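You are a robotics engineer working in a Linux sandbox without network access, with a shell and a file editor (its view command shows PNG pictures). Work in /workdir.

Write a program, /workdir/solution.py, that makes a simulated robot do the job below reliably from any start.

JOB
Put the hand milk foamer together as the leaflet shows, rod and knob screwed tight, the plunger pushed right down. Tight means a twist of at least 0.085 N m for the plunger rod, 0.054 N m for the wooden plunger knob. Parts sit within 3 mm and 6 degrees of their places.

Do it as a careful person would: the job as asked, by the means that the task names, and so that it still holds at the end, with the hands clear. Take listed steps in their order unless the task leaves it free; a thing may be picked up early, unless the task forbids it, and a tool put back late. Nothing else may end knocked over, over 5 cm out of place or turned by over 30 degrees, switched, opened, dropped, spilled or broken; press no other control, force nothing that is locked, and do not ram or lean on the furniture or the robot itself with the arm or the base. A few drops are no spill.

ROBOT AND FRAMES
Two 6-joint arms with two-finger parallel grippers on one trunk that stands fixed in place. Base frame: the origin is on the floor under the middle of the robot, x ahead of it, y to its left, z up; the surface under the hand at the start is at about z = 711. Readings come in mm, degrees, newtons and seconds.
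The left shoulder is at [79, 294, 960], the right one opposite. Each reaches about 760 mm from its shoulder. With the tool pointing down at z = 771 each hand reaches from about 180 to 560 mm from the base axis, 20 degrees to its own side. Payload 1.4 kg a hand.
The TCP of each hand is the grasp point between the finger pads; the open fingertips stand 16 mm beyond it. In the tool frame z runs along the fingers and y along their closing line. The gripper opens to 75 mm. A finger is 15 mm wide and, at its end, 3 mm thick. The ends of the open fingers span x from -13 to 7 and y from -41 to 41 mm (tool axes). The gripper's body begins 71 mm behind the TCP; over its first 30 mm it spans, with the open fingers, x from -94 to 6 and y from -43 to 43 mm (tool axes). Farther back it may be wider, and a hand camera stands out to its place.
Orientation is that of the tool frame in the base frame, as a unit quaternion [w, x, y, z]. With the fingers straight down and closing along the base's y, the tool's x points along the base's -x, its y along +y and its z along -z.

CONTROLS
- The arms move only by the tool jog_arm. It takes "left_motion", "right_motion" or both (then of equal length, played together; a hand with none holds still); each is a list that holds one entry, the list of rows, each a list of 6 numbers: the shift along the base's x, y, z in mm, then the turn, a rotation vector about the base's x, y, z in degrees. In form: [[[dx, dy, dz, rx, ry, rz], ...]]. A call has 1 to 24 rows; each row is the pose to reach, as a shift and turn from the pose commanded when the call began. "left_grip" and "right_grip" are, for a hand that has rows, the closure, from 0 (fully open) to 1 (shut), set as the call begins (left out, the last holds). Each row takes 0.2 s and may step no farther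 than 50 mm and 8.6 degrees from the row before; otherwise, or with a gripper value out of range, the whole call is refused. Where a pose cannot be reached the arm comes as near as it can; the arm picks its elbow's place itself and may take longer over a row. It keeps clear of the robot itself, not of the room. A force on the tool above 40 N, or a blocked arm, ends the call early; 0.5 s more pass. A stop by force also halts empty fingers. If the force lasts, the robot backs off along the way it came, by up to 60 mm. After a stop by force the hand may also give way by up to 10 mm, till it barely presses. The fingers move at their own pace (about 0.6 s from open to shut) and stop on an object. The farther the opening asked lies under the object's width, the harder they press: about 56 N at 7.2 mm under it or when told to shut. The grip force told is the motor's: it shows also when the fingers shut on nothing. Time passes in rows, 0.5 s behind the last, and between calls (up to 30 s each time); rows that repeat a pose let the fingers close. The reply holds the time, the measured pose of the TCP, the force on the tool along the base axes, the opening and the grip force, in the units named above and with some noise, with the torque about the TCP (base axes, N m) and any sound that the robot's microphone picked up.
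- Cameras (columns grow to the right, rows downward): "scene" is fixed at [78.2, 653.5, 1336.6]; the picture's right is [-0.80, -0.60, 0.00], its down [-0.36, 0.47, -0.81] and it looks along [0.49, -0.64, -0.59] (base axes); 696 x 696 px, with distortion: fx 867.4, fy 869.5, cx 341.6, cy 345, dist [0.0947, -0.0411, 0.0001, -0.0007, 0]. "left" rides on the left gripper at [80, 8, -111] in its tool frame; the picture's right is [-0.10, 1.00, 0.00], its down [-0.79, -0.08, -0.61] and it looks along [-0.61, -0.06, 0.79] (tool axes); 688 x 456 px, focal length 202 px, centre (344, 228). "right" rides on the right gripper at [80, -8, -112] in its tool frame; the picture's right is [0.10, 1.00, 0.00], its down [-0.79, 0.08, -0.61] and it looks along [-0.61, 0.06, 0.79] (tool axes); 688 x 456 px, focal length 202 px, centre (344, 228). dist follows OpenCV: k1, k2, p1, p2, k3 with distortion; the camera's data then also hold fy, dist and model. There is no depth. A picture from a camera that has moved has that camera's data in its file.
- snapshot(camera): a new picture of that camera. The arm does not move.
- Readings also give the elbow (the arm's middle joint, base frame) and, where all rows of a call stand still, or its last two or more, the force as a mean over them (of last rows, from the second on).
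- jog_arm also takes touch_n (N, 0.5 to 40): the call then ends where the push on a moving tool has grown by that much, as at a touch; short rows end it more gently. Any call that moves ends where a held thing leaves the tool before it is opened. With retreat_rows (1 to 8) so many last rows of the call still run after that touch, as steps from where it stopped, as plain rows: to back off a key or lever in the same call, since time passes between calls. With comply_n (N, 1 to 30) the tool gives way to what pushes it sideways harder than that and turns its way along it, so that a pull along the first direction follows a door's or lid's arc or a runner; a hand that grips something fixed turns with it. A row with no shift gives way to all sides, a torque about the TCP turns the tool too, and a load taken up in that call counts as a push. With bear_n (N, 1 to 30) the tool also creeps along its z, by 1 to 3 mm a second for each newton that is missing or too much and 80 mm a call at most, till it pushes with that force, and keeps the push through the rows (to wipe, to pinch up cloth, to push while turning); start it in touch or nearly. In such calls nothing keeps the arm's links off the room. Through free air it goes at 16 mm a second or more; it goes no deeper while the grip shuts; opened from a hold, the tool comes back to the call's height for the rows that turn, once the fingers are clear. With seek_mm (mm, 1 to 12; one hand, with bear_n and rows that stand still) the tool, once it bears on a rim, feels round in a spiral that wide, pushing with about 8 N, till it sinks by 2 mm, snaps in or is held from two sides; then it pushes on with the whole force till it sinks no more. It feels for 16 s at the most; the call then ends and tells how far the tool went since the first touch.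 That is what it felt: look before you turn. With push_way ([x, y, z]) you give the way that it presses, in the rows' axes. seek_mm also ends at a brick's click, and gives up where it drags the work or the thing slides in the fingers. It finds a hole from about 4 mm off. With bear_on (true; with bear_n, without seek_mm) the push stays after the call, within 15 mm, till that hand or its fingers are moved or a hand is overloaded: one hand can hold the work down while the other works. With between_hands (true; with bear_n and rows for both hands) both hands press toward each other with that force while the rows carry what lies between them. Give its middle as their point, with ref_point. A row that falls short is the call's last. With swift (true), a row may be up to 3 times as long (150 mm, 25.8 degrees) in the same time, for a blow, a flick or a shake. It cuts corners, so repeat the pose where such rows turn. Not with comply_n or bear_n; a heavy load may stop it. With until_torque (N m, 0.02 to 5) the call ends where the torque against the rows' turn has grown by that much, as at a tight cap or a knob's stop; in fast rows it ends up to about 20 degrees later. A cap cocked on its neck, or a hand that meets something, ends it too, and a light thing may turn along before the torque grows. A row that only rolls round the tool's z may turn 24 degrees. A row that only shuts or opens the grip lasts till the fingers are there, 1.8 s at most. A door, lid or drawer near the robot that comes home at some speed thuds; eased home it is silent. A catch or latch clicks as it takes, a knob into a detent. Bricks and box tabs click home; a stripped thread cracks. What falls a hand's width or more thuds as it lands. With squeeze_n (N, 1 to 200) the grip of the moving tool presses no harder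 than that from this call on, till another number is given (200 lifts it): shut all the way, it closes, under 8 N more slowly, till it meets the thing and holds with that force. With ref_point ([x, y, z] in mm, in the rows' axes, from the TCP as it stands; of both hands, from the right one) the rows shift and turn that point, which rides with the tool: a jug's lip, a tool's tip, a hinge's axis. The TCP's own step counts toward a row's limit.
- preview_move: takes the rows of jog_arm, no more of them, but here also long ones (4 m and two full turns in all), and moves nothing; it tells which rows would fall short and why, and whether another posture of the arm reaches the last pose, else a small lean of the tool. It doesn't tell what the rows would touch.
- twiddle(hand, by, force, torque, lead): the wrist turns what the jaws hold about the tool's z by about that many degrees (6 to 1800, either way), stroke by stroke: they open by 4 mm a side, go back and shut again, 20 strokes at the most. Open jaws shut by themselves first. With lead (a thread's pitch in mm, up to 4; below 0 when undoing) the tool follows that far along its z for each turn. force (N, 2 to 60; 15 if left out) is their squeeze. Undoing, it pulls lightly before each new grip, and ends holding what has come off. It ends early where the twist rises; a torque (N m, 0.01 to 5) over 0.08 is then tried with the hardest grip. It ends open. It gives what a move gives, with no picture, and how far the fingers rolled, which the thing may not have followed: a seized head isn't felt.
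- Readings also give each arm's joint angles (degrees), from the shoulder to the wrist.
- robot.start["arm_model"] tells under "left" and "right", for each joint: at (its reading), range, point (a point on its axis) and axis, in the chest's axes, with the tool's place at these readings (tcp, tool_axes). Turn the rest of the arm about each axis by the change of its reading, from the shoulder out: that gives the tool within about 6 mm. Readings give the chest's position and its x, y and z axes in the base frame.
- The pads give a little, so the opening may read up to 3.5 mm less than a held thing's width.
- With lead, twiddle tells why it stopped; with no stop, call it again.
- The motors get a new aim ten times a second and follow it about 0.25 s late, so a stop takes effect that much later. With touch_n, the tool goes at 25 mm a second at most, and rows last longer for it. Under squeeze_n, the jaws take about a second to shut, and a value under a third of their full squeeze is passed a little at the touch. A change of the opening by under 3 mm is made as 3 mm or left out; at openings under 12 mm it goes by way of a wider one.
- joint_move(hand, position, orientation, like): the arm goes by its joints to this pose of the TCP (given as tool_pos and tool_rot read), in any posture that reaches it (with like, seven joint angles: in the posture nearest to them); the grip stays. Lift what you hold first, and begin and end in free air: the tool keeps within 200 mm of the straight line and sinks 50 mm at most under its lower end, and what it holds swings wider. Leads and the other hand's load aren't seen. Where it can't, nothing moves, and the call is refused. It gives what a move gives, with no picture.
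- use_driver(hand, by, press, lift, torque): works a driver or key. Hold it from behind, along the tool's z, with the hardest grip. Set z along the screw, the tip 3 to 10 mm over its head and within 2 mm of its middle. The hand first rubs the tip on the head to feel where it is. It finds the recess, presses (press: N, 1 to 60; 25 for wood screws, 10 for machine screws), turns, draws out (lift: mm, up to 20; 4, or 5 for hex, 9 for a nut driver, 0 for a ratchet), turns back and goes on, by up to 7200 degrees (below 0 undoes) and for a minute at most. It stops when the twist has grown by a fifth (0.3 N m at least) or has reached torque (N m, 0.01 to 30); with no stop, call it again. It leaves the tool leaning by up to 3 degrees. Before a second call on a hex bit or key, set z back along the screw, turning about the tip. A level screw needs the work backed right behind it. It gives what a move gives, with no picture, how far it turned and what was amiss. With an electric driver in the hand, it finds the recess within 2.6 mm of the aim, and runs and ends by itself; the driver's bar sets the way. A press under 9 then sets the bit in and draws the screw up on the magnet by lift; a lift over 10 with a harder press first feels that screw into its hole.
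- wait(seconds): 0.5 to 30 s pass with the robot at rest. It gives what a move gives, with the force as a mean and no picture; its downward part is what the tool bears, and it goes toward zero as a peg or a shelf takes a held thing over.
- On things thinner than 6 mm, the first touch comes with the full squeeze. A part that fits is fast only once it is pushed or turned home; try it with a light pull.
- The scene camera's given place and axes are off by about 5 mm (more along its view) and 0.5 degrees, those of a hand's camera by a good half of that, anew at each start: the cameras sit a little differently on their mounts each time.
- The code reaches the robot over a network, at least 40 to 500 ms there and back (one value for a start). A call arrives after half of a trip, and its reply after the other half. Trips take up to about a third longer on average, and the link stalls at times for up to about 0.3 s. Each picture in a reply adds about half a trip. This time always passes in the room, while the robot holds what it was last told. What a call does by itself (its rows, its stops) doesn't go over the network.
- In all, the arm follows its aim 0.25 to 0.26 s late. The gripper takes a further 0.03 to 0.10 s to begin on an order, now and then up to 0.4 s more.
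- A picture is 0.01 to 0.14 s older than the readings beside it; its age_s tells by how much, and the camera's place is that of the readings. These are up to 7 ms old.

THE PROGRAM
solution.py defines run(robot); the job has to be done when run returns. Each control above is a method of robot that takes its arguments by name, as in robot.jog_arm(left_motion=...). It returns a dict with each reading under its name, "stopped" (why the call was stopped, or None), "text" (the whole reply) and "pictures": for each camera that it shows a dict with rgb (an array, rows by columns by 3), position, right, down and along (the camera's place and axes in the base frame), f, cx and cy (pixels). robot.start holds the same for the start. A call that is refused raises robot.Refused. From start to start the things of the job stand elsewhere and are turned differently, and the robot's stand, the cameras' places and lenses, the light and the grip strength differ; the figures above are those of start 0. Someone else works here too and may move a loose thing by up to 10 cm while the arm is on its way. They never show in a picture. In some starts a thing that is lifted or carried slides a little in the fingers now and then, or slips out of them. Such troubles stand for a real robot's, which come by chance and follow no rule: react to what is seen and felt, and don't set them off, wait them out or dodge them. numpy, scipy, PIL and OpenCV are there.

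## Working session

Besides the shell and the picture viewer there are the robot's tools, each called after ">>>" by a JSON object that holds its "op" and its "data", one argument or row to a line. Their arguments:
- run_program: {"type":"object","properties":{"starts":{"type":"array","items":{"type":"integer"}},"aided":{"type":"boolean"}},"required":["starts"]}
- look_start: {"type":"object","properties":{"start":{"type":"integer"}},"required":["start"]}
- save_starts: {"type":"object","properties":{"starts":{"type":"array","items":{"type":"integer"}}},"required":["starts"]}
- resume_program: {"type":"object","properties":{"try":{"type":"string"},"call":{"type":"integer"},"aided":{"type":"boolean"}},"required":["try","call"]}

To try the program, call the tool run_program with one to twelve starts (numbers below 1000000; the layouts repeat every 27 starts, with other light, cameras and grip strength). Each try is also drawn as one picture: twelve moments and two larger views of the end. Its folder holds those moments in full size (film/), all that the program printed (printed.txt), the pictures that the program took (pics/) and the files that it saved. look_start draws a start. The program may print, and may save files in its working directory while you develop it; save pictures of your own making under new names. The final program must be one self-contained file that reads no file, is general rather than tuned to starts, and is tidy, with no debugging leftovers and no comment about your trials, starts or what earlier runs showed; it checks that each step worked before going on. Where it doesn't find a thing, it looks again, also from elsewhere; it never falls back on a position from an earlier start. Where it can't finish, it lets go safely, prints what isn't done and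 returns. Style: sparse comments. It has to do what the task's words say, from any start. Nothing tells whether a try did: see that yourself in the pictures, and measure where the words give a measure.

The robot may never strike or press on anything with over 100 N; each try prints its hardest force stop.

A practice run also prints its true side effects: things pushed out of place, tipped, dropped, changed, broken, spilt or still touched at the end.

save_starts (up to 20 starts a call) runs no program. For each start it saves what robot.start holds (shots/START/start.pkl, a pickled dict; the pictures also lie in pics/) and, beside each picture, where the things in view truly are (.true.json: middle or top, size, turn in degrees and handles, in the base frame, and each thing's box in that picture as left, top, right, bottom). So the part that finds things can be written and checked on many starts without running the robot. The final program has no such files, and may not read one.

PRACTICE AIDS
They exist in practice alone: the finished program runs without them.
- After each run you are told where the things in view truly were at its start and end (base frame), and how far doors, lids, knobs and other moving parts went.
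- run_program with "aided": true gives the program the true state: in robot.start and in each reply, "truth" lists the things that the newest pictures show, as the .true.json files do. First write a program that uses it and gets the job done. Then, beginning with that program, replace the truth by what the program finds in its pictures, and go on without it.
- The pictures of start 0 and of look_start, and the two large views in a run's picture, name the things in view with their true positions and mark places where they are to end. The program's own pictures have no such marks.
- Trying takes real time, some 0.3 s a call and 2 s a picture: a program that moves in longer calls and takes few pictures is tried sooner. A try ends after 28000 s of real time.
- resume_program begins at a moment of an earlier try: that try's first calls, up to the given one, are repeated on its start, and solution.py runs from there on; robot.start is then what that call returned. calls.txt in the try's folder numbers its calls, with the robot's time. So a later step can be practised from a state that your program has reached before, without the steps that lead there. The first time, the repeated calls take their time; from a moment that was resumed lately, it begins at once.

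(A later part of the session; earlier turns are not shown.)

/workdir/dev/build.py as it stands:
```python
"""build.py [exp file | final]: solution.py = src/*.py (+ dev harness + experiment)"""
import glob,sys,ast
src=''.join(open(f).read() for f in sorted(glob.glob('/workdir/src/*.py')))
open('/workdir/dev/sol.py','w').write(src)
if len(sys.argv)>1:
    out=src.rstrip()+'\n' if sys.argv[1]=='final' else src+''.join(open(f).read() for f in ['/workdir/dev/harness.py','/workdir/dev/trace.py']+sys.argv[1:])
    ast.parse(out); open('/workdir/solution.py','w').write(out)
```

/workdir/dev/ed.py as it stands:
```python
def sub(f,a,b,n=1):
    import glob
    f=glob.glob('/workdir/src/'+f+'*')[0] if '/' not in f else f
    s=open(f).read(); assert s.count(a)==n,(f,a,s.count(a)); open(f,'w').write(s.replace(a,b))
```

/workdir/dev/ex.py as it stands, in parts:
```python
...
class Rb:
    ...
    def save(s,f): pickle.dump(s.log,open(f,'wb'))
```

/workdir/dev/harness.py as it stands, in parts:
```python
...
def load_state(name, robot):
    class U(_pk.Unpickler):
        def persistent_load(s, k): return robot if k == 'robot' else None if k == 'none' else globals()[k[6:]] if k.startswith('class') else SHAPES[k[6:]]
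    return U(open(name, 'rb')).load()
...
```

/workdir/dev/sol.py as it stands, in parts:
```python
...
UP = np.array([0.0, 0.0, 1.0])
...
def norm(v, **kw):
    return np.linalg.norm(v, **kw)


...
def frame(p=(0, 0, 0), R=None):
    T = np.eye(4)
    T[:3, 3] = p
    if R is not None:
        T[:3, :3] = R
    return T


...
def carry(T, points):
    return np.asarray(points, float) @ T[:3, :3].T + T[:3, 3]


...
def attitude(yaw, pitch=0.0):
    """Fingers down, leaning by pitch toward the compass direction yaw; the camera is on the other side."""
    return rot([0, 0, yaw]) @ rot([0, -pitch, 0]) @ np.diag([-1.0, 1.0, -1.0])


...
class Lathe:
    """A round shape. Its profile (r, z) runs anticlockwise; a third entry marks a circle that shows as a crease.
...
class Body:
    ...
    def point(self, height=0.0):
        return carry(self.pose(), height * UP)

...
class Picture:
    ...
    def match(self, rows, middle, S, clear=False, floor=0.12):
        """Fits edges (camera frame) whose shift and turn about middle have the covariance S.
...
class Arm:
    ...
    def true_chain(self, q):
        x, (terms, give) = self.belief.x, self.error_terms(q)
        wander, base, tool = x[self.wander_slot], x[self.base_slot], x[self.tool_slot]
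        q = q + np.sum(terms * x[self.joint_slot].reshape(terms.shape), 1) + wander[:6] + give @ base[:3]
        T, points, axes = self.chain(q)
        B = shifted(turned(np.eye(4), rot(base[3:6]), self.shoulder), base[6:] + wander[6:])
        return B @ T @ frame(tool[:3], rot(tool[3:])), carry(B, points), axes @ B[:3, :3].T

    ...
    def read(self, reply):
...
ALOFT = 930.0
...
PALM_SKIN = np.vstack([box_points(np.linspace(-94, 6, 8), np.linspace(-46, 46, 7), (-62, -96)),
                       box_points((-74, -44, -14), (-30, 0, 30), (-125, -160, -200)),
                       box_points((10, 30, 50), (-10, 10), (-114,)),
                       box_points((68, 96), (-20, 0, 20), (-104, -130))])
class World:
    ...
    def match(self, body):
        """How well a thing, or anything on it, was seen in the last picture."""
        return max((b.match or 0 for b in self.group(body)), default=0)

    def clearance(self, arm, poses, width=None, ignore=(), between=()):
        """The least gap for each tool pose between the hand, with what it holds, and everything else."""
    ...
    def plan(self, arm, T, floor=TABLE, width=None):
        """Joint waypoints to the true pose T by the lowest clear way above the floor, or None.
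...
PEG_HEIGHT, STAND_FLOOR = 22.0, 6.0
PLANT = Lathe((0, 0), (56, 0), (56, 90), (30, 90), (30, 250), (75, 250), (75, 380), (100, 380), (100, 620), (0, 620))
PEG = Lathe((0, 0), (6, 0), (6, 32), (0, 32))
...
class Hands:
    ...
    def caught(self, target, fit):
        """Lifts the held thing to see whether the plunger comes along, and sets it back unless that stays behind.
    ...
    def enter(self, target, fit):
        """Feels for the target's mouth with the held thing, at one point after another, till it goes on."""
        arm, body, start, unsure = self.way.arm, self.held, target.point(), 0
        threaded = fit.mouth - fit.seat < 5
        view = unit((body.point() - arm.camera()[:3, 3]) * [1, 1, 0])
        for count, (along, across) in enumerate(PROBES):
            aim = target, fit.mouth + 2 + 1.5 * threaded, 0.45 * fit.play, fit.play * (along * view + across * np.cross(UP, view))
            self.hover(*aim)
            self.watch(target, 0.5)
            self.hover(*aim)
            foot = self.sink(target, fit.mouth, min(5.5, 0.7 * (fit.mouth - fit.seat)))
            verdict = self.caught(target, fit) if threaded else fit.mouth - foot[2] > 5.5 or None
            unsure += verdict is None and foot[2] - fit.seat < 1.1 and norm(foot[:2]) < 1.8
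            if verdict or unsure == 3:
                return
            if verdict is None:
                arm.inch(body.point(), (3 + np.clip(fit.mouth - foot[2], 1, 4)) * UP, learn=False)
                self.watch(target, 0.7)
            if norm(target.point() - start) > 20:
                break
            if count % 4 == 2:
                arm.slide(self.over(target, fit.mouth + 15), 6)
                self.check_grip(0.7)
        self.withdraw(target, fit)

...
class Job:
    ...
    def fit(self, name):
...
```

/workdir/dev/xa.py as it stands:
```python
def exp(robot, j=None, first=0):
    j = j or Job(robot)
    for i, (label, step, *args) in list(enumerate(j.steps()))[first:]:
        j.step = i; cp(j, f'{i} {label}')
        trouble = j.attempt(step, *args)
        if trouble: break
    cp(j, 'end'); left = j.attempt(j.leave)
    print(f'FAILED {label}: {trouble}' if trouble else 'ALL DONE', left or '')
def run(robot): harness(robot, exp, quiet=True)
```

```bash
cd /workdir; cat > /tmp/p1.py <<'E'
exec(open('/workdir/dev/off.py').read().split("\nif __na"+"me__")[0])
import pickle
j=load_state('runs/037_start183/cp246.pkl',None)
w=j.world
print(w.fixtures['plant'][1][:3,3])
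arm=w.right
T = frame([290, 380 * arm.sign, 960], attitude(0, 10))
path=w.plan(arm,T,ALOFT)
for q in path:
    P,pts,_=arm.true_chain(q)
    X=carry(P,PALM_SKIN)
    d=norm(X[:,:2]-[580,-287],axis=1)
    print(P[:3,3].round(), 'palm',X[d.argmin()].round(),d.min().round(),'wrist',pts[4].round(),norm(pts[4][:2]-[580,-287]).round(),'kn',pts[3].round(),norm(pts[3][:2]-[580,-287]).round(), w.clearance(arm,[P]))
E
python3 /tmp/p1.py
```

```text
[ 578. -292.  711.]
[384.  13. 797.] palm [446. -69. 862.] 256.0 wrist [418.  -4. 965.] 326.0 kn [ 417.   -4. 1039.] 327.0 [42.79]
[382.  11. 816.] palm [444. -71. 881.] 255.0 wrist [417.  -5. 984.] 325.0 kn [ 416.   -5. 1058.] 326.0 [57.73]
[381.  10. 835.] palm [443. -72. 900.] 255.0 wrist [ 415.   -7. 1003.] 325.0 kn [ 414.   -6. 1077.] 326.0 [74.62]
[380.   9. 854.] palm [441. -73. 919.] 255.0 wrist [ 414.   -8. 1022.] 325.0 kn [ 413.   -8. 1096.] 325.0 [92.4]
[378.   7. 873.] palm [440. -75. 938.] 254.0 wrist [ 413.   -9. 1042.] 324.0 kn [ 412.   -9. 1116.] 325.0 [110.64]
[377.   6. 892.] palm [439. -76. 957.] 254.0 wrist [ 411.  -11. 1061.] 324.0 kn [ 410.  -10. 1135.] 325.0 [129.14]
[376.   5. 911.] palm [437. -77. 976.] 254.0 wrist [ 410.  -12. 1080.] 323.0 kn [ 409.  -12. 1154.] 324.0 [147.81]
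[374.   4. 930.] palm [436. -79. 995.] 253.0 wrist [ 409.  -13. 1099.] 323.0 kn [ 408.  -13. 1173.] 324.0 [166.58]
[374.   4. 930.] palm [436. -78. 995.] 253.0 wrist [ 409.  -13. 1099.] 323.0 kn [ 408.  -13. 1173.] 324.0 [166.69]
[391. -52. 944.] palm [ 457. -131. 1009.] 199.0 wrist [ 425.  -69. 1113.] 267.0 kn [ 423.  -69. 1187.] 268.0 [112.92]
[ 399. -108.  955.] palm [ 469. -184. 1020.] 152.0 wrist [ 432. -125. 1124.] 220.0 kn [ 428. -126. 1198.] 222.0 [65.99]
[ 398. -164.  964.] palm [ 471. -236. 1029.] 121.0 wrist [ 428. -180. 1133.] 186.0 kn [ 423. -181. 1207.] 189.0 [35.93]
[ 389. -217.  969.] palm [ 471. -255. 1038.] 114.0 wrist [ 416. -232. 1139.] 173.0 kn [ 410. -232. 1213.] 179.0 [25.1]
[ 372. -266.  972.] palm [ 460. -269. 1043.] 121.0 wrist [ 396. -279. 1142.] 184.0 kn [ 388. -279. 1216.] 192.0 [27.43]
[ 349. -310.  971.] palm [ 439. -277. 1046.] 142.0 wrist [ 370. -320. 1142.] 213.0 kn [ 361. -319. 1216.] 222.0 [45.77]
[ 321. -348.  967.] palm [ 407. -309. 1043.] 174.0 wrist [ 339. -354. 1139.] 251.0 kn [ 328. -352. 1212.] 260.0 [78.13]
[ 290. -380.  960.] palm [ 372. -334. 1037.] 213.0 wrist [ 304. -381. 1132.] 292.0 kn [ 292. -377. 1205.] 302.0 [117.89]
[ 290. -380.  960.] palm [ 372. -334. 1037.] 213.0 wrist [ 304. -381. 1132.] 292.0 kn [ 292. -377. 1205.] 302.0 [117.92]
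[ 290. -380.  960.] palm [ 372. -334. 1037.] 213.0 wrist [ 304. -381. 1132.] 292.0 kn [ 292. -377. 1205.] 302.0 [117.92]
```

```bash
cd /workdir; python3 - <<'E'
from PIL import Image
ims=[Image.open(f'shots/{s}/pics/000_scene.png') for s in (21,0,9)]
W=Image.new('RGB',(696*3,696))
for i,m in enumerate(ims): W.paste(m,(696*i,0))
W.resize((1566,522)).save('view/a.png')
E
```

```text
(no output)
```

View /workdir/view/a.png

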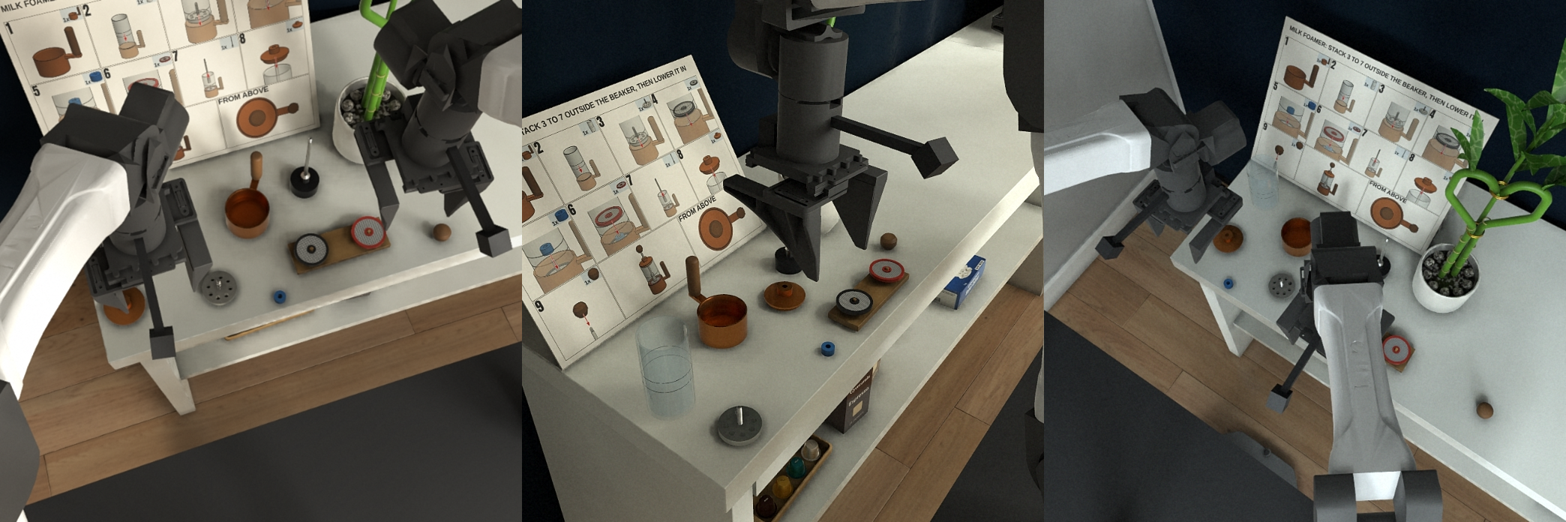

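```bash
cd /workdir; awk '/== cp 82 4/,/== cp 246/' runs/037_start183/trace.txt | cut -c1-110 | head -90
```

```text
== cp 82 4 the black disc on the stud t=181.2
[94] took black disc bla r0 w 50.9 tilt0 m94 s52 @(399,-131,757)
[97] brought (394,15,766) tilt1 m87 s48 @(394,16,765)t1
[105]  w0.5 bla b(0.3,0.4,39.8) t(1,0,39) m85,82 s39 @(389,17,711)
[109]  w1.2 bla b(0.4,0.6,36.6) t(1,0,36) m89,84 s38 @(389,17,711)
[111]  w1.2 bla b(0.5,0.7,36.9) t(1,1,36) m85,80 s38 @(390,17,711)
[113]  w0.7 bla b(0.4,0.6,39.7) t(1,1,39) m84,81 s39 @(390,17,711)
[118]  w0.5 bla b(-0.9,0.3,39.1) t(0,0,38) m89,79 s35 @(390,17,711)
[120]  w1.2 bla b(1.1,2.0,37.3) t(2,2,37) m89,86 s40 @(390,17,711)
[122]  w0.7 bla b(0.6,1.6,38.8) t(1,2,38) m86,84 s41 @(390,17,711)
[125]  w0.5 bla b(0.9,-0.5,38.7) t(2,0,38) m86,79 s37 @(390,17,711)
[127]  w1.2 bla b(1.8,0.3,37.4) t(2,0,37) m89,82 s41 @(390,17,711)
[129]  w0.7 bla b(0.5,-0.7,39.3) t(1,-1,39) m90,79 s38 @(390,17,711)
[140]  w0.5 bla b(-2.4,0.3,38.5) t(-2,0,38) m89,83 s38 @(390,17,711)
[142]  w1.2 bla b(0.1,2.5,37.5) t(1,2,36) m89,90 s38 @(390,17,711)
[144]  w0.7 bla b(-0.4,2.0,39.9) t(0,2,39) m88,88 s39 @(390,17,711)
[149]  w0.5 bla b(1.8,-0.6,38.9) t(3,-1,38) m82,81 s39 @(390,17,711)
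[151]  w1.2 bla b(4.2,1.2,37.6) t(5,1,36) m82,85 s41 @(390,17,711)
[153]  w0.7 bla b(3.9,1.0,40.3) t(5,1,38) m88,83 s37 @(390,17,711)
[157]  w0.5 bla b(-0.1,-0.5,39.4) t(1,0,38) m86,76 s36 @(390,17,711)
[159]  w1.2 bla b(3.3,2.2,37.5) t(4,2,36) m80,84 s39 @(390,17,711)
[161]  w0.7 bla b(2.5,1.7,39.5) t(3,2,38) m82,91 s39 @(390,17,711)
[166]  w0.5 bla b(-3.2,1.6,39.5) t(-2,2,39) m86,84 s37 @(390,17,711)
[173]  w1.2 bla b(-0.8,2.8,37.5) t(0,3,37) m90,94 s39 @(390,17,711)
[175]  w0.7 bla b(-1.4,2.3,41.2) t(-1,2,40) m86,87 s39 @(390,17,711)
[184]  w0.5 bla b(3.8,-1.3,39.6) t(4,-1,38) m83,75 s37 @(390,17,711)
[188]  w1.2 bla b(3.1,-1.0,37.8) t(4,-1,37) m82,74 s39 @(390,17,711)
[190]  w0.7 bla b(2.4,-1.6,39.1) t(3,-2,38) m85,86 s38 @(390,17,711)
[198]  w0.5 bla b(-1.2,0.5,38.2) t(0,0,37) m91,78 s31 @(390,17,711)
[201]  w1.2 bla b(0.5,2.1,37.7) t(1,2,37) m87,85 s39 @(390,17,711)
[203]  w0.7 bla b(0.5,2.0,41.3) t(1,2,40) m87,89 s43 @(390,17,711)
[206]  w0.5 bla b(-0.3,-1.6,38.9) t(0,-2,38) m88,79 s36 @(390,17,711)
[210]  w1.2 bla b(1.9,-0.1,38.1) t(3,0,37) m83,85 s34 @(390,17,711)
[212]  w1.2 bla b(1.9,-0.0,37.8) t(3,0,37) m84,92 s39 @(390,17,711)
[214]  w0.7 bla b(1.3,-0.8,41.1) t(2,-1,40) m88,88 s41 @(390,17,711)
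[217]  w0.5 bla b(2.4,0.6,38.6) t(3,1,38) m87,87 s39 @(390,17,711)
[223]  w1.2 bla b(1.9,0.5,37.7) t(3,0,37) m85,78 s37 @(390,17,711)
[225]  w0.7 bla b(0.9,-0.4,38.0) t(2,0,37) m87,81 s38 @(390,17,711)
[233]  w0.5 bla b(-2.6,-1.1,38.3) t(-2,-1,37) m91,87 s35 @(390,17,711)
[237]  w1.2 bla b(-1.7,-0.2,34.3) t(-1,0,33) m91,91 s37 @(390,17,711)
[239]  w1.2 bla b(-1.7,-0.2,31.6) t(-1,0,30) m91,87 s39 @(390,17,711)
[241]  w1.2 bla b(-1.7,-0.1,27.3) t(0,0,26) m96,89 s33 @(389,17,711)
[243]  w1.5 bla b(-0.5,0.4,14.5) t(1,0,14) m97,88 s29 @(387,15,711)
[246] fitted black disc (-0.0,0.0,8.6) t(1,0,9) m100 @(388,16,720)
== cp 246 5 the spacer on the stud t=427.6
```

```bash
cd /workdir; cat dev/trace.py | head -90
```

```text
def _wrap(cls, name, after):
    f = getattr(cls, name)
    def g(s, *a, **k):
        r = f(s, *a, **k); after(s, r, *a, **k); return r
    setattr(cls, name, g)
def _T(w, n): return true_pose(w.robot.truth, n) if n in TRUE or n == 'handle' else None
def _v(v, d=0): return '(' + ','.join(f'{x:.{d}f}' for x in v) + ')'
def _t(w, n):
    T = _T(w, n); t = w.robot.truth.get(TRUE.get(n)) or {}
    return '' if T is None else f"@{_v(T[:3, 3])}" + (f"t{t['tilt']}" if t.get('tilt') else '')
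def _r(w, a, b):
    A, B = _T(w, a), _T(w, b)
    return '' if A is None or B is None else 't' + _v(A[:3, 3] - B[:3, 3])
def _m(*bs): return 'm' + ','.join('-' if b.match is None else '%.0f' % (100 * b.match) for b in bs)
def _s(b): return 's-' if b.score is None else 's%.0f' % (100 * b.score)
def _p(s, *a): print(f'[{(s.world if hasattr(s, "world") else s).robot.n}]', *a)
_wrap(Finder, 'survey', lambda s, r: _p(s, 'survey err', ' '.join('%.0f' % norm(b.point() - _T(s.world, b.name)[:3, 3]) if _T(s.world, b.name) is not None else '?' for b in s.world.things.values()), 'bounds', _v([s.world.front, s.world.back, s.world.left_end])))
_wrap(Finder, 'locate', lambda s, r, p, b, least, near=None: (s.world.robot.n > 20 or not r) and _p(s, 'LOCATE', b.name, r, len(p), _v(b.point()), _s(b), _m(b), _t(s.world, b.name)))
_wrap(Hands, 'take', lambda s, r, b, e: _p(s, 'took', b.name, s.way.part.name[:3], s.way.arm.side[0] + str(s.way.pitch), 'w', s.way.arm.width, 'tilt%.0f' % tilt(b.pose()), _m(b), _s(b), _t(s.world, b.name)))
_wrap(Hands, 'bring', lambda s, r, *a: r and _p(s, 'brought', _v(s.held.point()), 'tilt%.0f' % tilt(s.held.pose()), _m(s.held), _s(s.held), _t(s.world, s.held.name)))
def _down(s, spots, f=Hands.set_down):
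    b = s.held; f(s, spots); _p(s, 'down', b.name, _v(s.spot.point()), _v(b.point()), _t(s.world, b.name))
Hands.set_down = _down
_wrap(Hands, 'watch', lambda s, r, t, d, *a: _p(s, ' w%.1f' % d, s.held.name[:3], 'b' + _v(s.held.point() - t.point(), 1), _r(s.world, s.held.name, t.name), _m(s.held, t), _s(t.root()), _t(s.world, t.name)))
_wrap(World, 'compare', lambda s, r, *a: _p(s, ' COMPARE stay %.2f risen %.2f' % tuple(r), _t(s, 'plate')))
_wrap(Job, 'fit', lambda s, r, n: _p(s, 'fitted', n, _v(s.world[n].local()[:3, 3], 1), _r(s.world, n, FITS[n].target), _m(s.world[n]), _t(s.world, n)))
_wrap(Hands, 'sweep', lambda s, r, b, *a: _p(s, 'sweep', b.name, r and (r[0], r[1].side, '%.0f' % (180 - tilt(r.grip)))))
def _rel(w, n):
    t = w.robot.truth; o = {'rod': 'plate', 'knob': 'rod'}[n]
    return (t[TRUE[n]]['yaw'] - t[TRUE[o]]['yaw']) % 360 if t else 0
_wrap(Job, 'turn', lambda s, r, sw, F, a: _p(s, ' stroke', sw.part.name, F, '%.0f tw%.2f' % r, 'z%.1f' % sw.part.local()[2, 3], _m(sw.part), _s(sw.part.root()), 'rel%.0f' % _rel(s.world, sw.part.name), _t(s.world, sw.part.name)))
def cp(j, tag=''):
    save_state(j, f'cp{j.world.robot.n}.pkl'); print(f'== cp {j.world.robot.n} {tag} t={j.world.robot.t}')
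def _track(s, arm, picture, b, f=World.track):
    T = b.pose(); r = f(s, arm, picture, b); M = b.pose(); d = M[:3, 3] - T[:3, 3]; a = norm(rotvec(M[:3, :3] @ T[:3, :3].T))
    if norm(d) > 3.5 or a > 4: _p(s, 'JUMP', b.name, _v(d), '%.0f°' % a, 's%.0f' % (100 * r), 'now', _v(b.point()), 't%.0f' % tilt(M), _t(s, b.name))
    return r
World.track = _track
```

```bash
cd /workdir; cat > dev/drift.py <<'E'
import re,glob,numpy as np,sys
np.set_printoptions(precision=1,suppress=True,linewidth=220)
pairs=[]
for d in sorted(glob.glob('runs/03[367]_*')+glob.glob('runs/0[4-9]*_*')):
    try: L=open(d+'/trace.txt').read().split('\n')
    except: continue
    seq=[];h=None
    for l in L:
        m=re.match(r'\[(\d+)\]  w(\S+) (\w+) b\((.*?)\) (?:t\((.*?)\))?',l)
        if m:
            b=np.array(m[4].split(','),float)
            if m[2]=='0.5': h=b;nm=m[3]
            elif m[2]=='1.2' and h is not None: seq.append(b[:2]-h[:2]);h=None
        elif 'fitted' in l or 'does not go' in l:
            if len(seq)>2: print(d[5:],nm,len(seq),'mean',np.mean(seq,0),'sd',np.std(seq,0))
            pairs+=[(np.mean(seq[:i],0),seq[i]) for i in range(1,len(seq))]
            seq=[]
P=np.array(pairs); print(len(P), 'rms raw',np.sqrt((P[:,1]**2).sum(1).mean()), [ (k,np.sqrt(((P[:,1]-k*P[:,0])**2).sum(1).mean()).round(2)) for k in (.3,.5,.7,1)])
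E
python3 dev/drift.py; awk '/took black disc/,/fitted black disc/' runs/037_start161/trace.txt | cut -c1-100 | grep -v w0.7 | head -60
```

```text
033_start1 bla 6 mean [2.8 0.5] sd [1.6 0.3]
033_start11 kno 3 mean [2.5 0.4] sd [2.1 0.8]
033_start14 bla 4 mean [1.7 0.3] sd [2.5 0.4]
033_start25 red 4 mean [1.1 0.3] sd [2.4 1. ]
033_start3 bla 3 mean [-0.1  0.5] sd [0.3 0.3]
033_start3 rod 3 mean [-1.6  0.9] sd [1.1 0.3]
033_start6 bla 6 mean [ 1.1 -0.4] sd [1.7 0.2]
033_start6 rod 14 mean [ 1.5 -0.2] sd [2.2 0.8]
036_start137 red 4 mean [1.2 0.4] sd [2.5 0.8]
036_start152 red 7 mean [1.8 0.6] sd [2.7 0.8]
036_start155 bla 6 mean [ 1.8 -0.6] sd [2.6 0.8]
036_start157 spa 4 mean [1.4 0. ] sd [0.7 0.4]
036_start157 kno 3 mean [ 1.8 -1.7] sd [1.8 0.8]
036_start161 spa 4 mean [1.3 0. ] sd [0.7 0.6]
036_start161 red 4 mean [ 0.5 -0.2] sd [0.4 0.2]
037_start123 rod 4 mean [1.8 1.9] sd [1.4 1.2]
037_start161 bla 14 mean [ 2.  -0.5] sd [1.3 0.8]
037_start161 bla 7 mean [ 1.7 -0.5] sd [1.3 0.8]
037_start161 red 7 mean [ 0.1 -0.4] sd [1.8 1.1]
037_start163 bla 6 mean [3.1 0.3] sd [1.5 0.6]
037_start173 bla 4 mean [2.4 0.4] sd [1.4 0.5]
037_start183 bla 12 mean [1.4 1.2] sd [1.2 0.8]
131 rms raw 2.3856600859723343 [(0.3, np.float64(2.08)), (0.5, np.float64(2.05)), (0.7, np.float64(2.17)), (1, np.float64(2.58))]
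[209] took black disc bla r30 w 50.8 tilt1 m85 s54 @(479,-31,756)
[212] brought (502,-433,767) tilt1 m74 s57 @(501,-436,766)t1
[218]  w0.5 bla b(0.4,-0.1,39.0) t(1,1,38) m70,64 s35 @(499,-433,711)
[220]  w1.2 bla b(4.7,-1.8,37.7) t(5,-1,36) m71,72 s37 @(499,-433,711)
[232]  w0.5 bla b(-0.3,-1.3,38.6) t(0,0,38) m75,69 s34 @(499,-433,711)
[238]  w1.2 bla b(3.2,-2.1,37.7) t(4,-1,36) m74,72 s37 @(499,-433,711)
[247]  w0.5 bla b(0.5,0.8,39.2) t(1,2,38) m79,73 s39 @(499,-433,711)
[249]  w1.2 bla b(3.7,-0.3,37.5) t(4,1,36) m72,81 s37 @(499,-433,711)
[259]  w0.5 bla b(-1.3,-1.6,39.4) t(0,-1,39) m71,61 s34 @(499,-433,711)
[261]  w1.2 bla b(0.9,-2.4,37.5) t(2,-2,36) m74,69 s35 @(499,-433,711)
[271]  w0.5 bla b(1.8,2.0,38.9) t(3,2,38) m67,69 s41 @(499,-433,711)
[280]  w1.2 bla b(2.3,1.6,37.4) t(3,2,37) m64,72 s37 @(499,-433,711)
[286]  w0.5 bla b(-0.0,-0.2,39.0) t(1,0,38) m66,65 s43 @(499,-433,711)
[288]  w1.2 bla b(2.2,0.1,37.4) t(3,1,37) m48,69 s34 @(499,-433,711)
[298]  w0.5 bla b(-3.2,-1.7,38.4) t(-2,-1,37) m60,65 s33 @(499,-433,711)
[306]  w1.2 bla b(-1.7,-2.5,37.6) t(-1,-2,36) m66,64 s35 @(499,-433,711)
[319]  w0.5 bla b(2.3,1.9,39.1) t(4,3,37) m76,62 s42 @(499,-433,711)
[324]  w1.2 bla b(3.1,3.4,38.2) t(4,5,37) m77,67 s42 @(499,-433,711)
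[326]  w1.2 bla b(5.3,2.0,38.8) t(7,4,36) m75,71 s41 @(499,-433,711)
[334]  w0.5 bla b(-1.2,1.0,39.1) t(0,3,38) m80,64 s39 @(499,-433,711)
[336]  w1.2 bla b(-0.2,0.6,38.2) t(1,2,37) m77,67 s37 @(499,-433,711)
[338]  w1.2 bla b(1.4,0.8,38.2) t(3,2,37) m79,68 s40 @(499,-433,711)
[348]  w0.5 bla b(0.8,-0.5,38.7) t(2,1,37) m79,69 s42 @(499,-433,711)
[351]  w1.2 bla b(2.5,-0.7,38.2) t(4,1,37) m76,71 s43 @(499,-433,711)
[353]  w1.2 bla b(3.3,-0.8,38.5) t(5,1,37) m78,69 s42 @(499,-433,711)
[359]  w0.5 bla b(0.6,2.0,39.1) t(2,4,38) m77,64 s42 @(499,-433,711)
[361]  w1.2 bla b(0.3,2.4,38.5) t(2,4,37) m80,69 s42 @(499,-433,711)
[363]  w1.2 bla b(1.1,2.2,38.3) t(3,4,37) m84,70 s41 @(499,-433,711)
[372]  w0.5 bla b(-0.2,-1.4,38.3) t(1,-1,37) m75,67 s41 @(499,-433,711)
[374]  w1.2 bla b(1.8,-2.3,38.1) t(4,-1,37) m73,66 s41 @(499,-433,711)
[376]  w1.2 bla b(4.2,-3.0,38.1) t(6,-2,37) m75,68 s36 @(499,-433,711)
[386]  w0.5 bla b(-3.6,-2.6,38.8) t(-2,-2,37) m70,69 s42 @(499,-433,711)
[389]  w1.2 bla b(0.2,-3.7,37.8) t(2,-3,37) m72,65 s41 @(499,-433,711)
[395]  w0.5 bla b(2.8,3.4,39.0) t(5,4,38) m74,64 s44 @(499,-433,711)
[397]  w1.2 bla b(5.0,3.0,37.9) t(7,4,37) m75,69 s44 @(499,-433,711)
Setback: the black disc does not go on the plate
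[403] brought (499,-430,768) tilt1 m76 s58 @(499,-432,767)t1
[413]  w0.5 bla b(0.1,-0.1,39.2) t(2,1,38) m76,71 s36 @(499,-433,711)
[415]  w1.2 bla b(2.6,-1.2,38.1) t(4,0,37) m77,74 s37 @(499,-433,711)
[417]  w1.2 bla b(5.5,-2.2,38.3) t(7,-1,36) m77,72 s38 @(499,-433,711)
[425]  w0.5 bla b(-0.7,-1.0,38.3) t(1,1,37) m76,76 s36 @(499,-433,711)
[427]  w1.2 bla b(1.7,-1.7,37.9) t(3,0,37) m77,74 s37 @(499,-433,711)
[436]  w0.5 bla b(1.2,1.0,38.7) t(3,3,37) m76,76 s37 @(499,-433,711)
[438]  w1.2 bla b(4.0,-0.2,38.3) t(6,2,36) m78,79 s36 @(499,-433,711)
[440]  w1.2 bla b(4.5,0.2,38.1) t(6,2,36) m77,81 s39 @(499,-433,711)
[450]  w0.5 bla b(-1.2,-1.2,39.1) t(1,1,38) m75,75 s37 @(499,-433,711)
[452]  w1.2 bla b(-0.4,-1.2,38.0) t(1,1,36) m77,76 s36 @(499,-433,711)
[457]  w0.5 bla b(1.3,1.9,38.9) t(3,4,37) m76,79 s39 @(499,-433,711)
[459]  w1.2 bla b(4.3,0.6,38.6) t(6,3,36) m75,83 s40 @(499,-433,711)
[461]  w1.2 bla b(6.2,0.3,38.4) t(8,2,36) m74,77 s39 @(499,-433,711)
[472]  w0.5 bla b(-0.2,-0.7,39.1) t(2,1,38) m77,73 s37 @(499,-433,711)
[476]  w1.2 bla b(1.3,0.4,38.3) t(3,3,37) m78,71 s40 @(499,-433,711)
[478]  w1.2 bla b(1.5,0.8,38.2) t(4,3,37) m78,71 s38 @(499,-433,711)
[484]  w0.5 bla b(-1.9,-1.6,40.1) t(0,1,39) m78,69 s39 @(499,-433,711)
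[489] JUMP black disc (1,1,-5) 3° s48 now (498,-430,739) t2 @(497,-433,737)t3
[489]  w1.2 bla b(-2.7,-2.1,28.2) t(-1,0,26) m71,73 s37 @(498,-433,711)
[491]  w1.5 bla b(-0.1,-0.6,14.3) t(1,0,14) m89,66 s17 @(498,-431,711)
[494] fitted black disc (0.0,-0.0,8.8) t(0,0,9) m74 @(498,-431,720)
```

```bash
cd /workdir; cat > /tmp/e.py <<'E'
exec(open('dev/ed.py').read())
sub('e_', "PLANT = Lathe((0, 0), (56, 0), (56, 90), (30, 90), (30, 250), (75, 250), (75, 380), (100, 380), (100, 620), (0, 620))",
 "PLANT = Lathe((0, 0), (56, 0), (56, 90), (30, 90), (30, 240), (90, 240), (90, 300), (120, 300), (120, 620), (0, 620))")
sub('f_', """        arm, body, start, unsure = self.way.arm, self.held, target.point(), 0
""", """        arm, body, start, unsure, drift = self.way.arm, self.held, target.point(), 0, np.zeros(3)
""")
sub('f_', """            aim = target, fit.mouth + 2 + 1.5 * threaded, 0.45 * fit.play, fit.play * (along * view + across * np.cross(UP, view))
""", """            aside = fit.play * (along * view + across * np.cross(UP, view)) - 0.6 * drift
            aim = target, fit.mouth + 2 + 1.5 * threaded, 0.45 * fit.play, aside
""")
sub('f_', """            verdict = self.caught(target, fit) if threaded""", """            # The soft arm strays sideways as it presses; later probes allow for that.
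            drift += (np.clip(body.point() - target.point() - aside, -4, 4) * [1, 1, 0] - drift) / (count + 1)
            verdict = self.caught(target, fit) if threaded""")
E
python3 /tmp/e.py; cat dev/fakeall.sh; python3 dev/build.py dev/xa.py; time bash dev/fakeall.sh 2>&1 | cut -c1-260 | tail -40
```

```text
cd /workdir; (python3 dev/fake.py 0,1,2,3,4,5,6,7,8,9,10,11,12,13 > /tmp/f1.txt 2>&1 &  python3 dev/fake.py 14,15,16,17,18,19,20,21,22,23,24,25,26 > /tmp/f2.txt 2>&1; wait); cat /tmp/f1.txt /tmp/f2.txt
0 holH:L30/32 >(469,182) bea:L15/34 bla:L0/30 spa:L0/35 red:L15/28 rod:L45/29 EDGE-25 ~l210p0 ~l110p20 pla:L30/32 lid:L15/34 kno:L45/29 ~l210p0 [3736.  214. 2327. 1569.] [32s]
1 holH:R45/32 >(479,-397) bea:L30/32 >(468,-27) bea:R15/34 EDGE-27 pla:R30/26 >(464,-270) bla:R30/21 spa:R30/30 red:R0/24 rod:R45/25 ~r210p0 ~r40p20 pla:R30/32 lid:L15/34 >(468,13) lid:R15/34 EDGE-27 kno:R15/34 ~r210p0 [5177.  914. 2189. 1271.] [36s]
2 holH:R30/32 >(437,-397) bea:L15/33 >(418,2) bea:R15/34 EDGE-27 bla:R30/26 spa:R30/32 red:R30/25 FAIL the rod on the stud: no hand can get at the rod [2731.  411.  742.  606.] [22s]
3 bea:L15/34 bla:R45/23 spa:L0/32 red:L30/26 rod:L45/29 ~l210p0 ~l40p20 pla:L30/32 lid:L15/33 kno:L30/32 ~l180p15 [2807.    0. 1243.  704.] [22s]
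4 holH:R45/32 >(479,-391) bea:L45/29 >(596,-3) bea:R45/28 pla:L15/34 >(464,60) bla:L30/26 spa:L15/33 red:R30/25 rod:R45/22 ~l190p15 ~l30p20 pla:R30/32 lid:R45/29 kno:R15/31 EDGE-27 ~r210p0 [4551.  212. 2353.  752.] [30s]
5 holH:R45/32 >(437,-347) bea:L30/32 >(546,34) bea:R45/29 bla:L0/29 spa:L15/34 red:L30/26 rod:L45/25 ~l210p0 ~l60p20 pla:R45/29 lid:L0/37 >(418,141) lid:R30/32 kno:R15/31 EDGE6 ~r210p0 [4536.  135. 2687.  718.] [31s]
6 holH:L45/28 >(527,304) bea:L30/32 pla:L45/27 >(464,234) bla:L0/27 spa:L0/34 red:L30/25 rod:L45/29 ~l210p0 ~l30p20 pla:L30/32 lid:L45/29 kno:L45/27 ~l160p15 [3386.    0. 1386.  697.] [24s]
7 hol:L45/18 >(471,-229) bea:L45/29 >(572,-3) bea:R45/25 bla:L0/30 spa:L30/32 red:L30/26 FAIL the rod on the stud: no hand can get at the rod [2013.    0.  465.    0.] [16s]
8 holH:L15/36 >(435,230) bea:L15/34 pla:L0/31 >(372,136) bla:L0/30 spa:L0/34 red:L15/27 rod:L45/29 ~l210p0 ~l50p20 pla:L30/32 lid:L45/28 kno:L30/32 ~l210p0 [2683.    0. 1184.  668.] [28s]
9 holH:R45/32 >(421,-425) bea:L30/32 >(418,4) bea:R15/33 bla:L30/26 spa:L0/36 red:R30/26 rod:L45/22 ~l210p0 ~l40p20 pla:R30/32 lid:R45/24 kno:R0/28 ~r210p0 [4733.    0. 2378.  639.] [28s]
10 holH:R45/31 >(387,-347) bea:L30/32 >(520,52) bea:R30/30 bla:L0/29 spa:L15/32 red:R15/28 FAIL the rod on the stud: there is no clear way for the right hand [1967.    0. 1149.  121.] [31s]
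11 holH:L15/36 >(479,256) bea:L45/29 pla:L30/31 >(464,366) bla:L0/28 spa:L0/37 red:L30/26 rod:L45/29 ~l210p0 ~l60p20 pla:L30/32 lid:L15/34 kno:L45/29 ~l210p0 [4509.    0. 2781. 2069.] [28s]
12 holH:L15/37 >(371,308) bea:L15/33 bla:L0/31 spa:L0/35 red:L15/29 rod:L45/29 ~l210p0 ~l70p20 pla:L15/33 lid:L0/32 kno:L30/31 ~l210p0 [3131.    0. 1525.  715.] [31s]
13 holH:R45/32 >(429,-391) bea:L30/32 >(458,2) bea:R15/33 EDGE-27 bla:R30/26 EDGE5 spa:L0/35 red:L45/22 rod:R30/32 ~l210p0 ~l40p20 pla:R30/31 lid:R45/29 kno:R0/28 ~r210p0 [5065.  388. 3260. 1745.] [30s]
14 holH:R30/33 >(437,-421) bea:R45/29 bla:R15/28 spa:L15/34 red:R15/28 rod:R45/27 ~l210p0 ~l30p20 pla:R30/32 lid:R45/29 kno:R15/34 EDGE-5 ~r210p0 [4561.  116. 2248.  731.] [33s]
15 holH:R45/31 >(429,-407) bea:L30/32 >(418,-1) bea:R15/34 EDGE-27 bla:L30/26 spa:L0/35 red:R30/25 rod:L45/29 ~l210p0 ~l50p20 pla:R30/32 lid:R45/25 kno:R15/34 ~r210p0 [4924.  450. 3131. 1288.] [26s]
16 holH:L30/35 >(379,30) bea:L15/33 pla:L0/34 >(372,146) bla:R30/25 FAIL the spacer on the stud: there is no clear way for the right hand [1284.    0.  735.  295.] [27s]
17 holH:L45/30 >(517,196) bea:L30/32 pla:R0/36 EDGE-29 >(422,-426) bla:R0/31 EDGE-27 spa:R30/32 red:R0/30 rod:R45/24 ~r210p0 ~r210p20 pla:R15/34 EDGE-27 >(414,5) pla:L30/32 lid:L15/32 kno:R0/36 EDGE-29 >(408,0) kno:L15/33 ~l160p15 [5802. 1553. 1984. 1211.] [54
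18 holH:L45/31 >(379,98) bea:L15/33 bla:R0/30 spa:R30/15 red:R0/30 rod:L45/29 ~r210p0 ~r30p20 FAIL the plunger in the beaker: there is no clear way for the right hand [1668.    0.  773.  210.] [40s]
19 holH:L45/30 >(421,258) bea:L30/32 bla:L30/26 EDGE0 spa:L30/32 EDGE0 red:R30/25 rod:L45/29 ~l210p0 ~l30p20 pla:L15/32 lid:L0/31 kno:L45/29 ~l210p0 [3407.   48. 1491.  663.] [28s]
20 holH:R45/29 >(437,-413) bea:L15/33 >(529,118) bea:R45/28 pla:R15/34 >(414,-310) bla:R0/30 EDGE-30 spa:R30/32 red:R0/30 rod:R45/28 ~r210p0 ~r30p20 pla:R30/32 lid:R45/29 kno:R30/30 ~r210p0 [5374.  277. 2931.  698.] [32s]
21 holH:R45/30 >(379,-429) bea:R45/28 bla:R0/30 spa:L0/35 red:R0/29 rod:R45/27 ~l210p0 FAIL screwing the rod tight: there is no clear way for the right hand [2566.    0. 1389.    0.] [38s]
22 holH:R45/32 >(419,-427) bea:R45/23 bla:R0/29 spa:L45/29 red:R0/29 rod:L45/29 ~l210p0 ~l210p20 pla:R0/19 lid:R30/32 kno:R30/30 ~r210p0 [4651.    0. 3134. 1180.] [53s]
23 FAIL finding the parts: there is no clear way for the left hand [0. 0. 0. 0.] [1s]
24 holH:R45/27 >(437,-403) bea:L15/34 >(418,-39) bea:R15/34 bla:R15/28 spa:L45/29 red:R0/28 rod:L45/28 ~l210p0 ~l30p20 pla:R30/32 lid:R45/29 kno:R15/34 EDGE-1 ~r210p0 [4619.   85. 1904.  728.] [27s]
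25 holH:R45/31 >(479,-321) bea:L45/29 >(468,96) bea:R30/32 bla:L30/26 spa:L15/33 red:R45/24 rod:L45/26 ~l210p0 ~l40p20 pla:R45/28 lid:L0/36 >(468,137) lid:R45/29 kno:R15/32 EDGE-27 ~r210p0 [4622.  250. 2541.  736.] [27s]
26 holH:R45/12 >(479,-341) bea:L30/32 >(468,46) bea:R30/31 bla:L30/26 spa:L30/30 red:L45/24 rod:L45/20 ~l190p15 ~l30p20 pla:R45/29 lid:L0/36 >(468,87) lid:R30/32 kno:R15/31 ~r210p0 [4592.    0. 2478.  730.] [28s]
real	6m53.059s
user	13m16.293s
sys	0m1.951s
```

```bash
cd /workdir; diff -r src src_r37; grep -n "def plan" -A32 src/d_world.py; cat dev/fake.py | head -70
```

```text
diff -r src/e_finder.py src_r37/e_finder.py
8c8
< PLANT = Lathe((0, 0), (56, 0), (56, 90), (30, 90), (30, 240), (90, 240), (90, 300), (120, 300), (120, 620), (0, 620))
---
> PLANT = Lathe((0, 0), (56, 0), (56, 90), (30, 90), (30, 250), (75, 250), (75, 380), (100, 380), (100, 620), (0, 620))
diff -r src/f_handling.py src_r37/f_handling.py
220c220
<         arm, body, start, unsure, drift = self.way.arm, self.held, target.point(), 0, np.zeros(3)
---
>         arm, body, start, unsure = self.way.arm, self.held, target.point(), 0
224,225c224
<             aside = fit.play * (along * view + across * np.cross(UP, view)) - 0.6 * drift
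<             aim = target, fit.mouth + 2 + 1.5 * threaded, 0.45 * fit.play, aside
---
>             aim = target, fit.mouth + 2 + 1.5 * threaded, 0.45 * fit.play, fit.play * (along * view + across * np.cross(UP, view))
230,231d228
<             # The soft arm strays sideways as it presses; later probes allow for that.
<             drift += (np.clip(body.point() - target.point() - aside, -4, 4) * [1, 1, 0] - drift) / (count + 1)
252:    def plan(self, arm, T, floor=TABLE, width=None):
253-        """Joint waypoints to the true pose T by the lowest clear way above the floor, or None.
254-        A load is kept over the table where that can be done."""
255-        start, best = arm.pose(), (-np.inf, None)
256-        ends = np.minimum(self.clearance(arm, [start, T], width) - 3, MARGIN)
257-        low, high = sorted([start[2, 3], T[2, 3]])
258-        heights = np.arange(max(low, floor), max(high + 80, TABLE + 330), 24)
259-        for z, lane in itertools.product(heights, self.front + np.array([500, 80, 35, -30, -100])):
260-            route = self.route(arm, start, T, z, lane)
261-            if route is None:
262-                continue
263-            up, turns, down = route
264-            across = [arm.pose(q) for a, b in zip(turns, turns[1:])
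265-                      for q in np.linspace(a, b, int(np.abs((b - a) * [4, 3, 3, 2, 2, 1]).max() / 6) + 2)[1:]]
266-            along = np.cumsum(norm(np.diff([P[:3, 3] for P in across[:1] + across], axis=0), axis=1) + 1)
267-            need = np.minimum(MARGIN, np.minimum(ends[0] + along / 3, ends[1] + (along[-1] - along) / 3))
268-            poses = np.array([arm.pose(q) for q in up] + across + [arm.pose(q) for q in down])
269-            gap = self.clearance(arm, poses, width)
270-            spare = np.min(gap - np.r_[[ends[0]] * len(up), need, [ends[1]] * len(down)])
271-            for load in self.group(arm)[:1]:
272-                inside = self.inside((poses @ inverse(start) @ load.pose())[:, :3, 3])
273-                spare = min(spare, 0) + min(inside.min() + 8 - min(30, inside[0], inside[-1]), 0) / 20
274-            if spare > best[0] and gap.min() > min(4, *ends):
275-                best = spare, up + turns[1:] + down
276-            if spare >= 0:
277-                break
278-        return best[1]
279-
280-    def go(self, arm, path, width=None):
281-        if arm.follow(path, width=width)['stopped']:
282-            raise Trouble(f'the {arm.side} hand was stopped on its way')
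283-
284-    def travel(self, arm, T, floor=TABLE, width=None):
"""offline planning test with an ideal robot: python3 dev/fake.py 0,1,2 [v]"""
import sys,pickle,json,glob,time,os,subprocess
os.chdir('/workdir'); src=''.join(open(f).read() for f in sorted(glob.glob(os.environ.get('SRC','src')+'/*.py')))+open('dev/harness.py').read()
exec(compile(src,'sol','exec'))
V=len(sys.argv)>2
def truth_of(s):
    t={}
    for k in (s+27,s):
        for f in glob.glob(f'shots/{k}/pics/*.true.json'):
            j=json.load(open(f)); j=j['things'] if isinstance(j,dict) else j
            for x in j: t[x['name']]=x
    return t
class R:
    Refused=KeyboardInterrupt
    def __init__(s,n): s.start=pickle.load(open(f'shots/{n}/start.pkl','rb')); s.truth=truth_of(n); s.n=0; s.t=0
def follow(s,way,*a,**k):
    if k.get('width'): s.width=k['width']
    w=JOB.world
    if w.group(s) and len(way)>3:
        b=JOB.hands.held; L=inverse(s.pose())@b.pose(); qs=[s.q]+list(way)
        X=np.array([(s.pose(q)@L)[:3,3] for a,c in zip(qs,qs[1:]) for q in np.linspace(a,c,5)]); d=norm(np.diff(X,axis=0),axis=1); ins=np.minimum(X[1:,0]-w.front,w.left_end-X[1:,1])
        EXPO[:]+=[d.sum(),d@(ins<10),d@(X[1:,2]-TABLE>70),d@(X[1:,2]-TABLE>130)]
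        if d@(ins<10)>20: OUT.append('EDGE%d'%ins.min())
    s.q=way[-1]; return dict(stopped=None)
def inch(s,at,shift,turn=(0,0,0),**k):
    H=JOB.hands
    if H.held and H.held.name in THREADS and JOB.world[FITS[H.held.name].target].known:
        f=FITS[H.held.name]; p=H.held.seen_from(JOB.world[f.target])
        if norm(p[:2])<5: shift=np.r_[shift[:2],max(shift[2],f.seat-p[2])]
    q=s.solve(shifted(s.pose(),shift))
    if q is None: raise Trouble('inch')
    s.q=q
def grip(s,width,**k): s.width=width
def shut(s,arm,part,width,sq): arm.width=width
Arm.follow,Arm.inch,Arm.grip,Arm.lean,Hands.shut=follow,inch,grip,lambda *a,**k:0,shut
Arm.picture=lambda s:type("P",(),dict(maps={}))()
def look(s,arm,*a,**k):
    for b in s.present(): b.match=1.; b.score=.5
World.look=look; World.snap=lambda *a,**k:None; World.compare=lambda *a:(0,1); World.calibrate=lambda *a:0
def survey(s):
    w=s.world; t=w.robot.truth
    if 'bamboo plant' not in t: t['bamboo plant']=dict(centre=PLANTS[N%27])
    s.tour(LOOKOUTS[0])
    init_from_truth(w,t); w.fixtures={}
    if not w['stand'].known: w['stand'].put(None,shifted(w['rod'].pose(),-6*UP),np.ones(6))
    w['rod'].put(w['stand'],frame(6*UP),np.ones(6))
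    for a in w.arms: a.torque=np.array([0,0,.2])
    x,y=t['bamboo plant']['centre'][:2]; w.fixtures['plant']=PLANT,frame([x-4,y+4,TABLE])
    Finder.table_beyond=staticmethod(lambda p,line,way: (line[0,0]-(x-250)-3) if way[0] else (y+487-3-line[0,1]))
    s.find_bounds([]); s.find_rest()
Finder.survey=survey
PLANTS={20:(630,-187),25:(680,-137),26:(680,-187)}
_take,_down,_sweep,_bring=Hands.take,Hands.set_down,Hands.sweep,Hands.bring
def take(s,b,e): _take(s,b,e); way=s.way; OUT.append(f'{b.name[:3]}{"H" if way.part.name=="handle" else ""}:{way.arm.side[0].upper()}{way.pitch}/{way.merit:.0f}')
def down(s,spots): b=s.held; _down(s,spots); OUT.append('>(%d,%d)'%tuple(b.point()[:2]))
def sweep(s,*a): r=_sweep(s,*a); OUT.append(f'~{r[1].side[0]}{r[0]}p{180-tilt(r.grip):.0f}' if r else '~NONE'); return r
Hands.take,Hands.set_down,Hands.sweep=take,down,sweep
for N in (range(27) if sys.argv[1]=='all' else eval('['+sys.argv[1]+']')):
    OUT=[]; EXPO=np.zeros(4); t0=time.time(); JOB=Job(R(N))
    try:
        for label,f,*a in JOB.steps(): f(*a)
        JOB.leave()
    except Trouble as e:
        OUT.append(f'FAIL {label}: {e}')
        if V: print(_tb.format_exc()[-600:])
    print(N,' '.join(OUT),EXPO.round(),f'[{time.time()-t0:.0f}s]',flush=True)
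```

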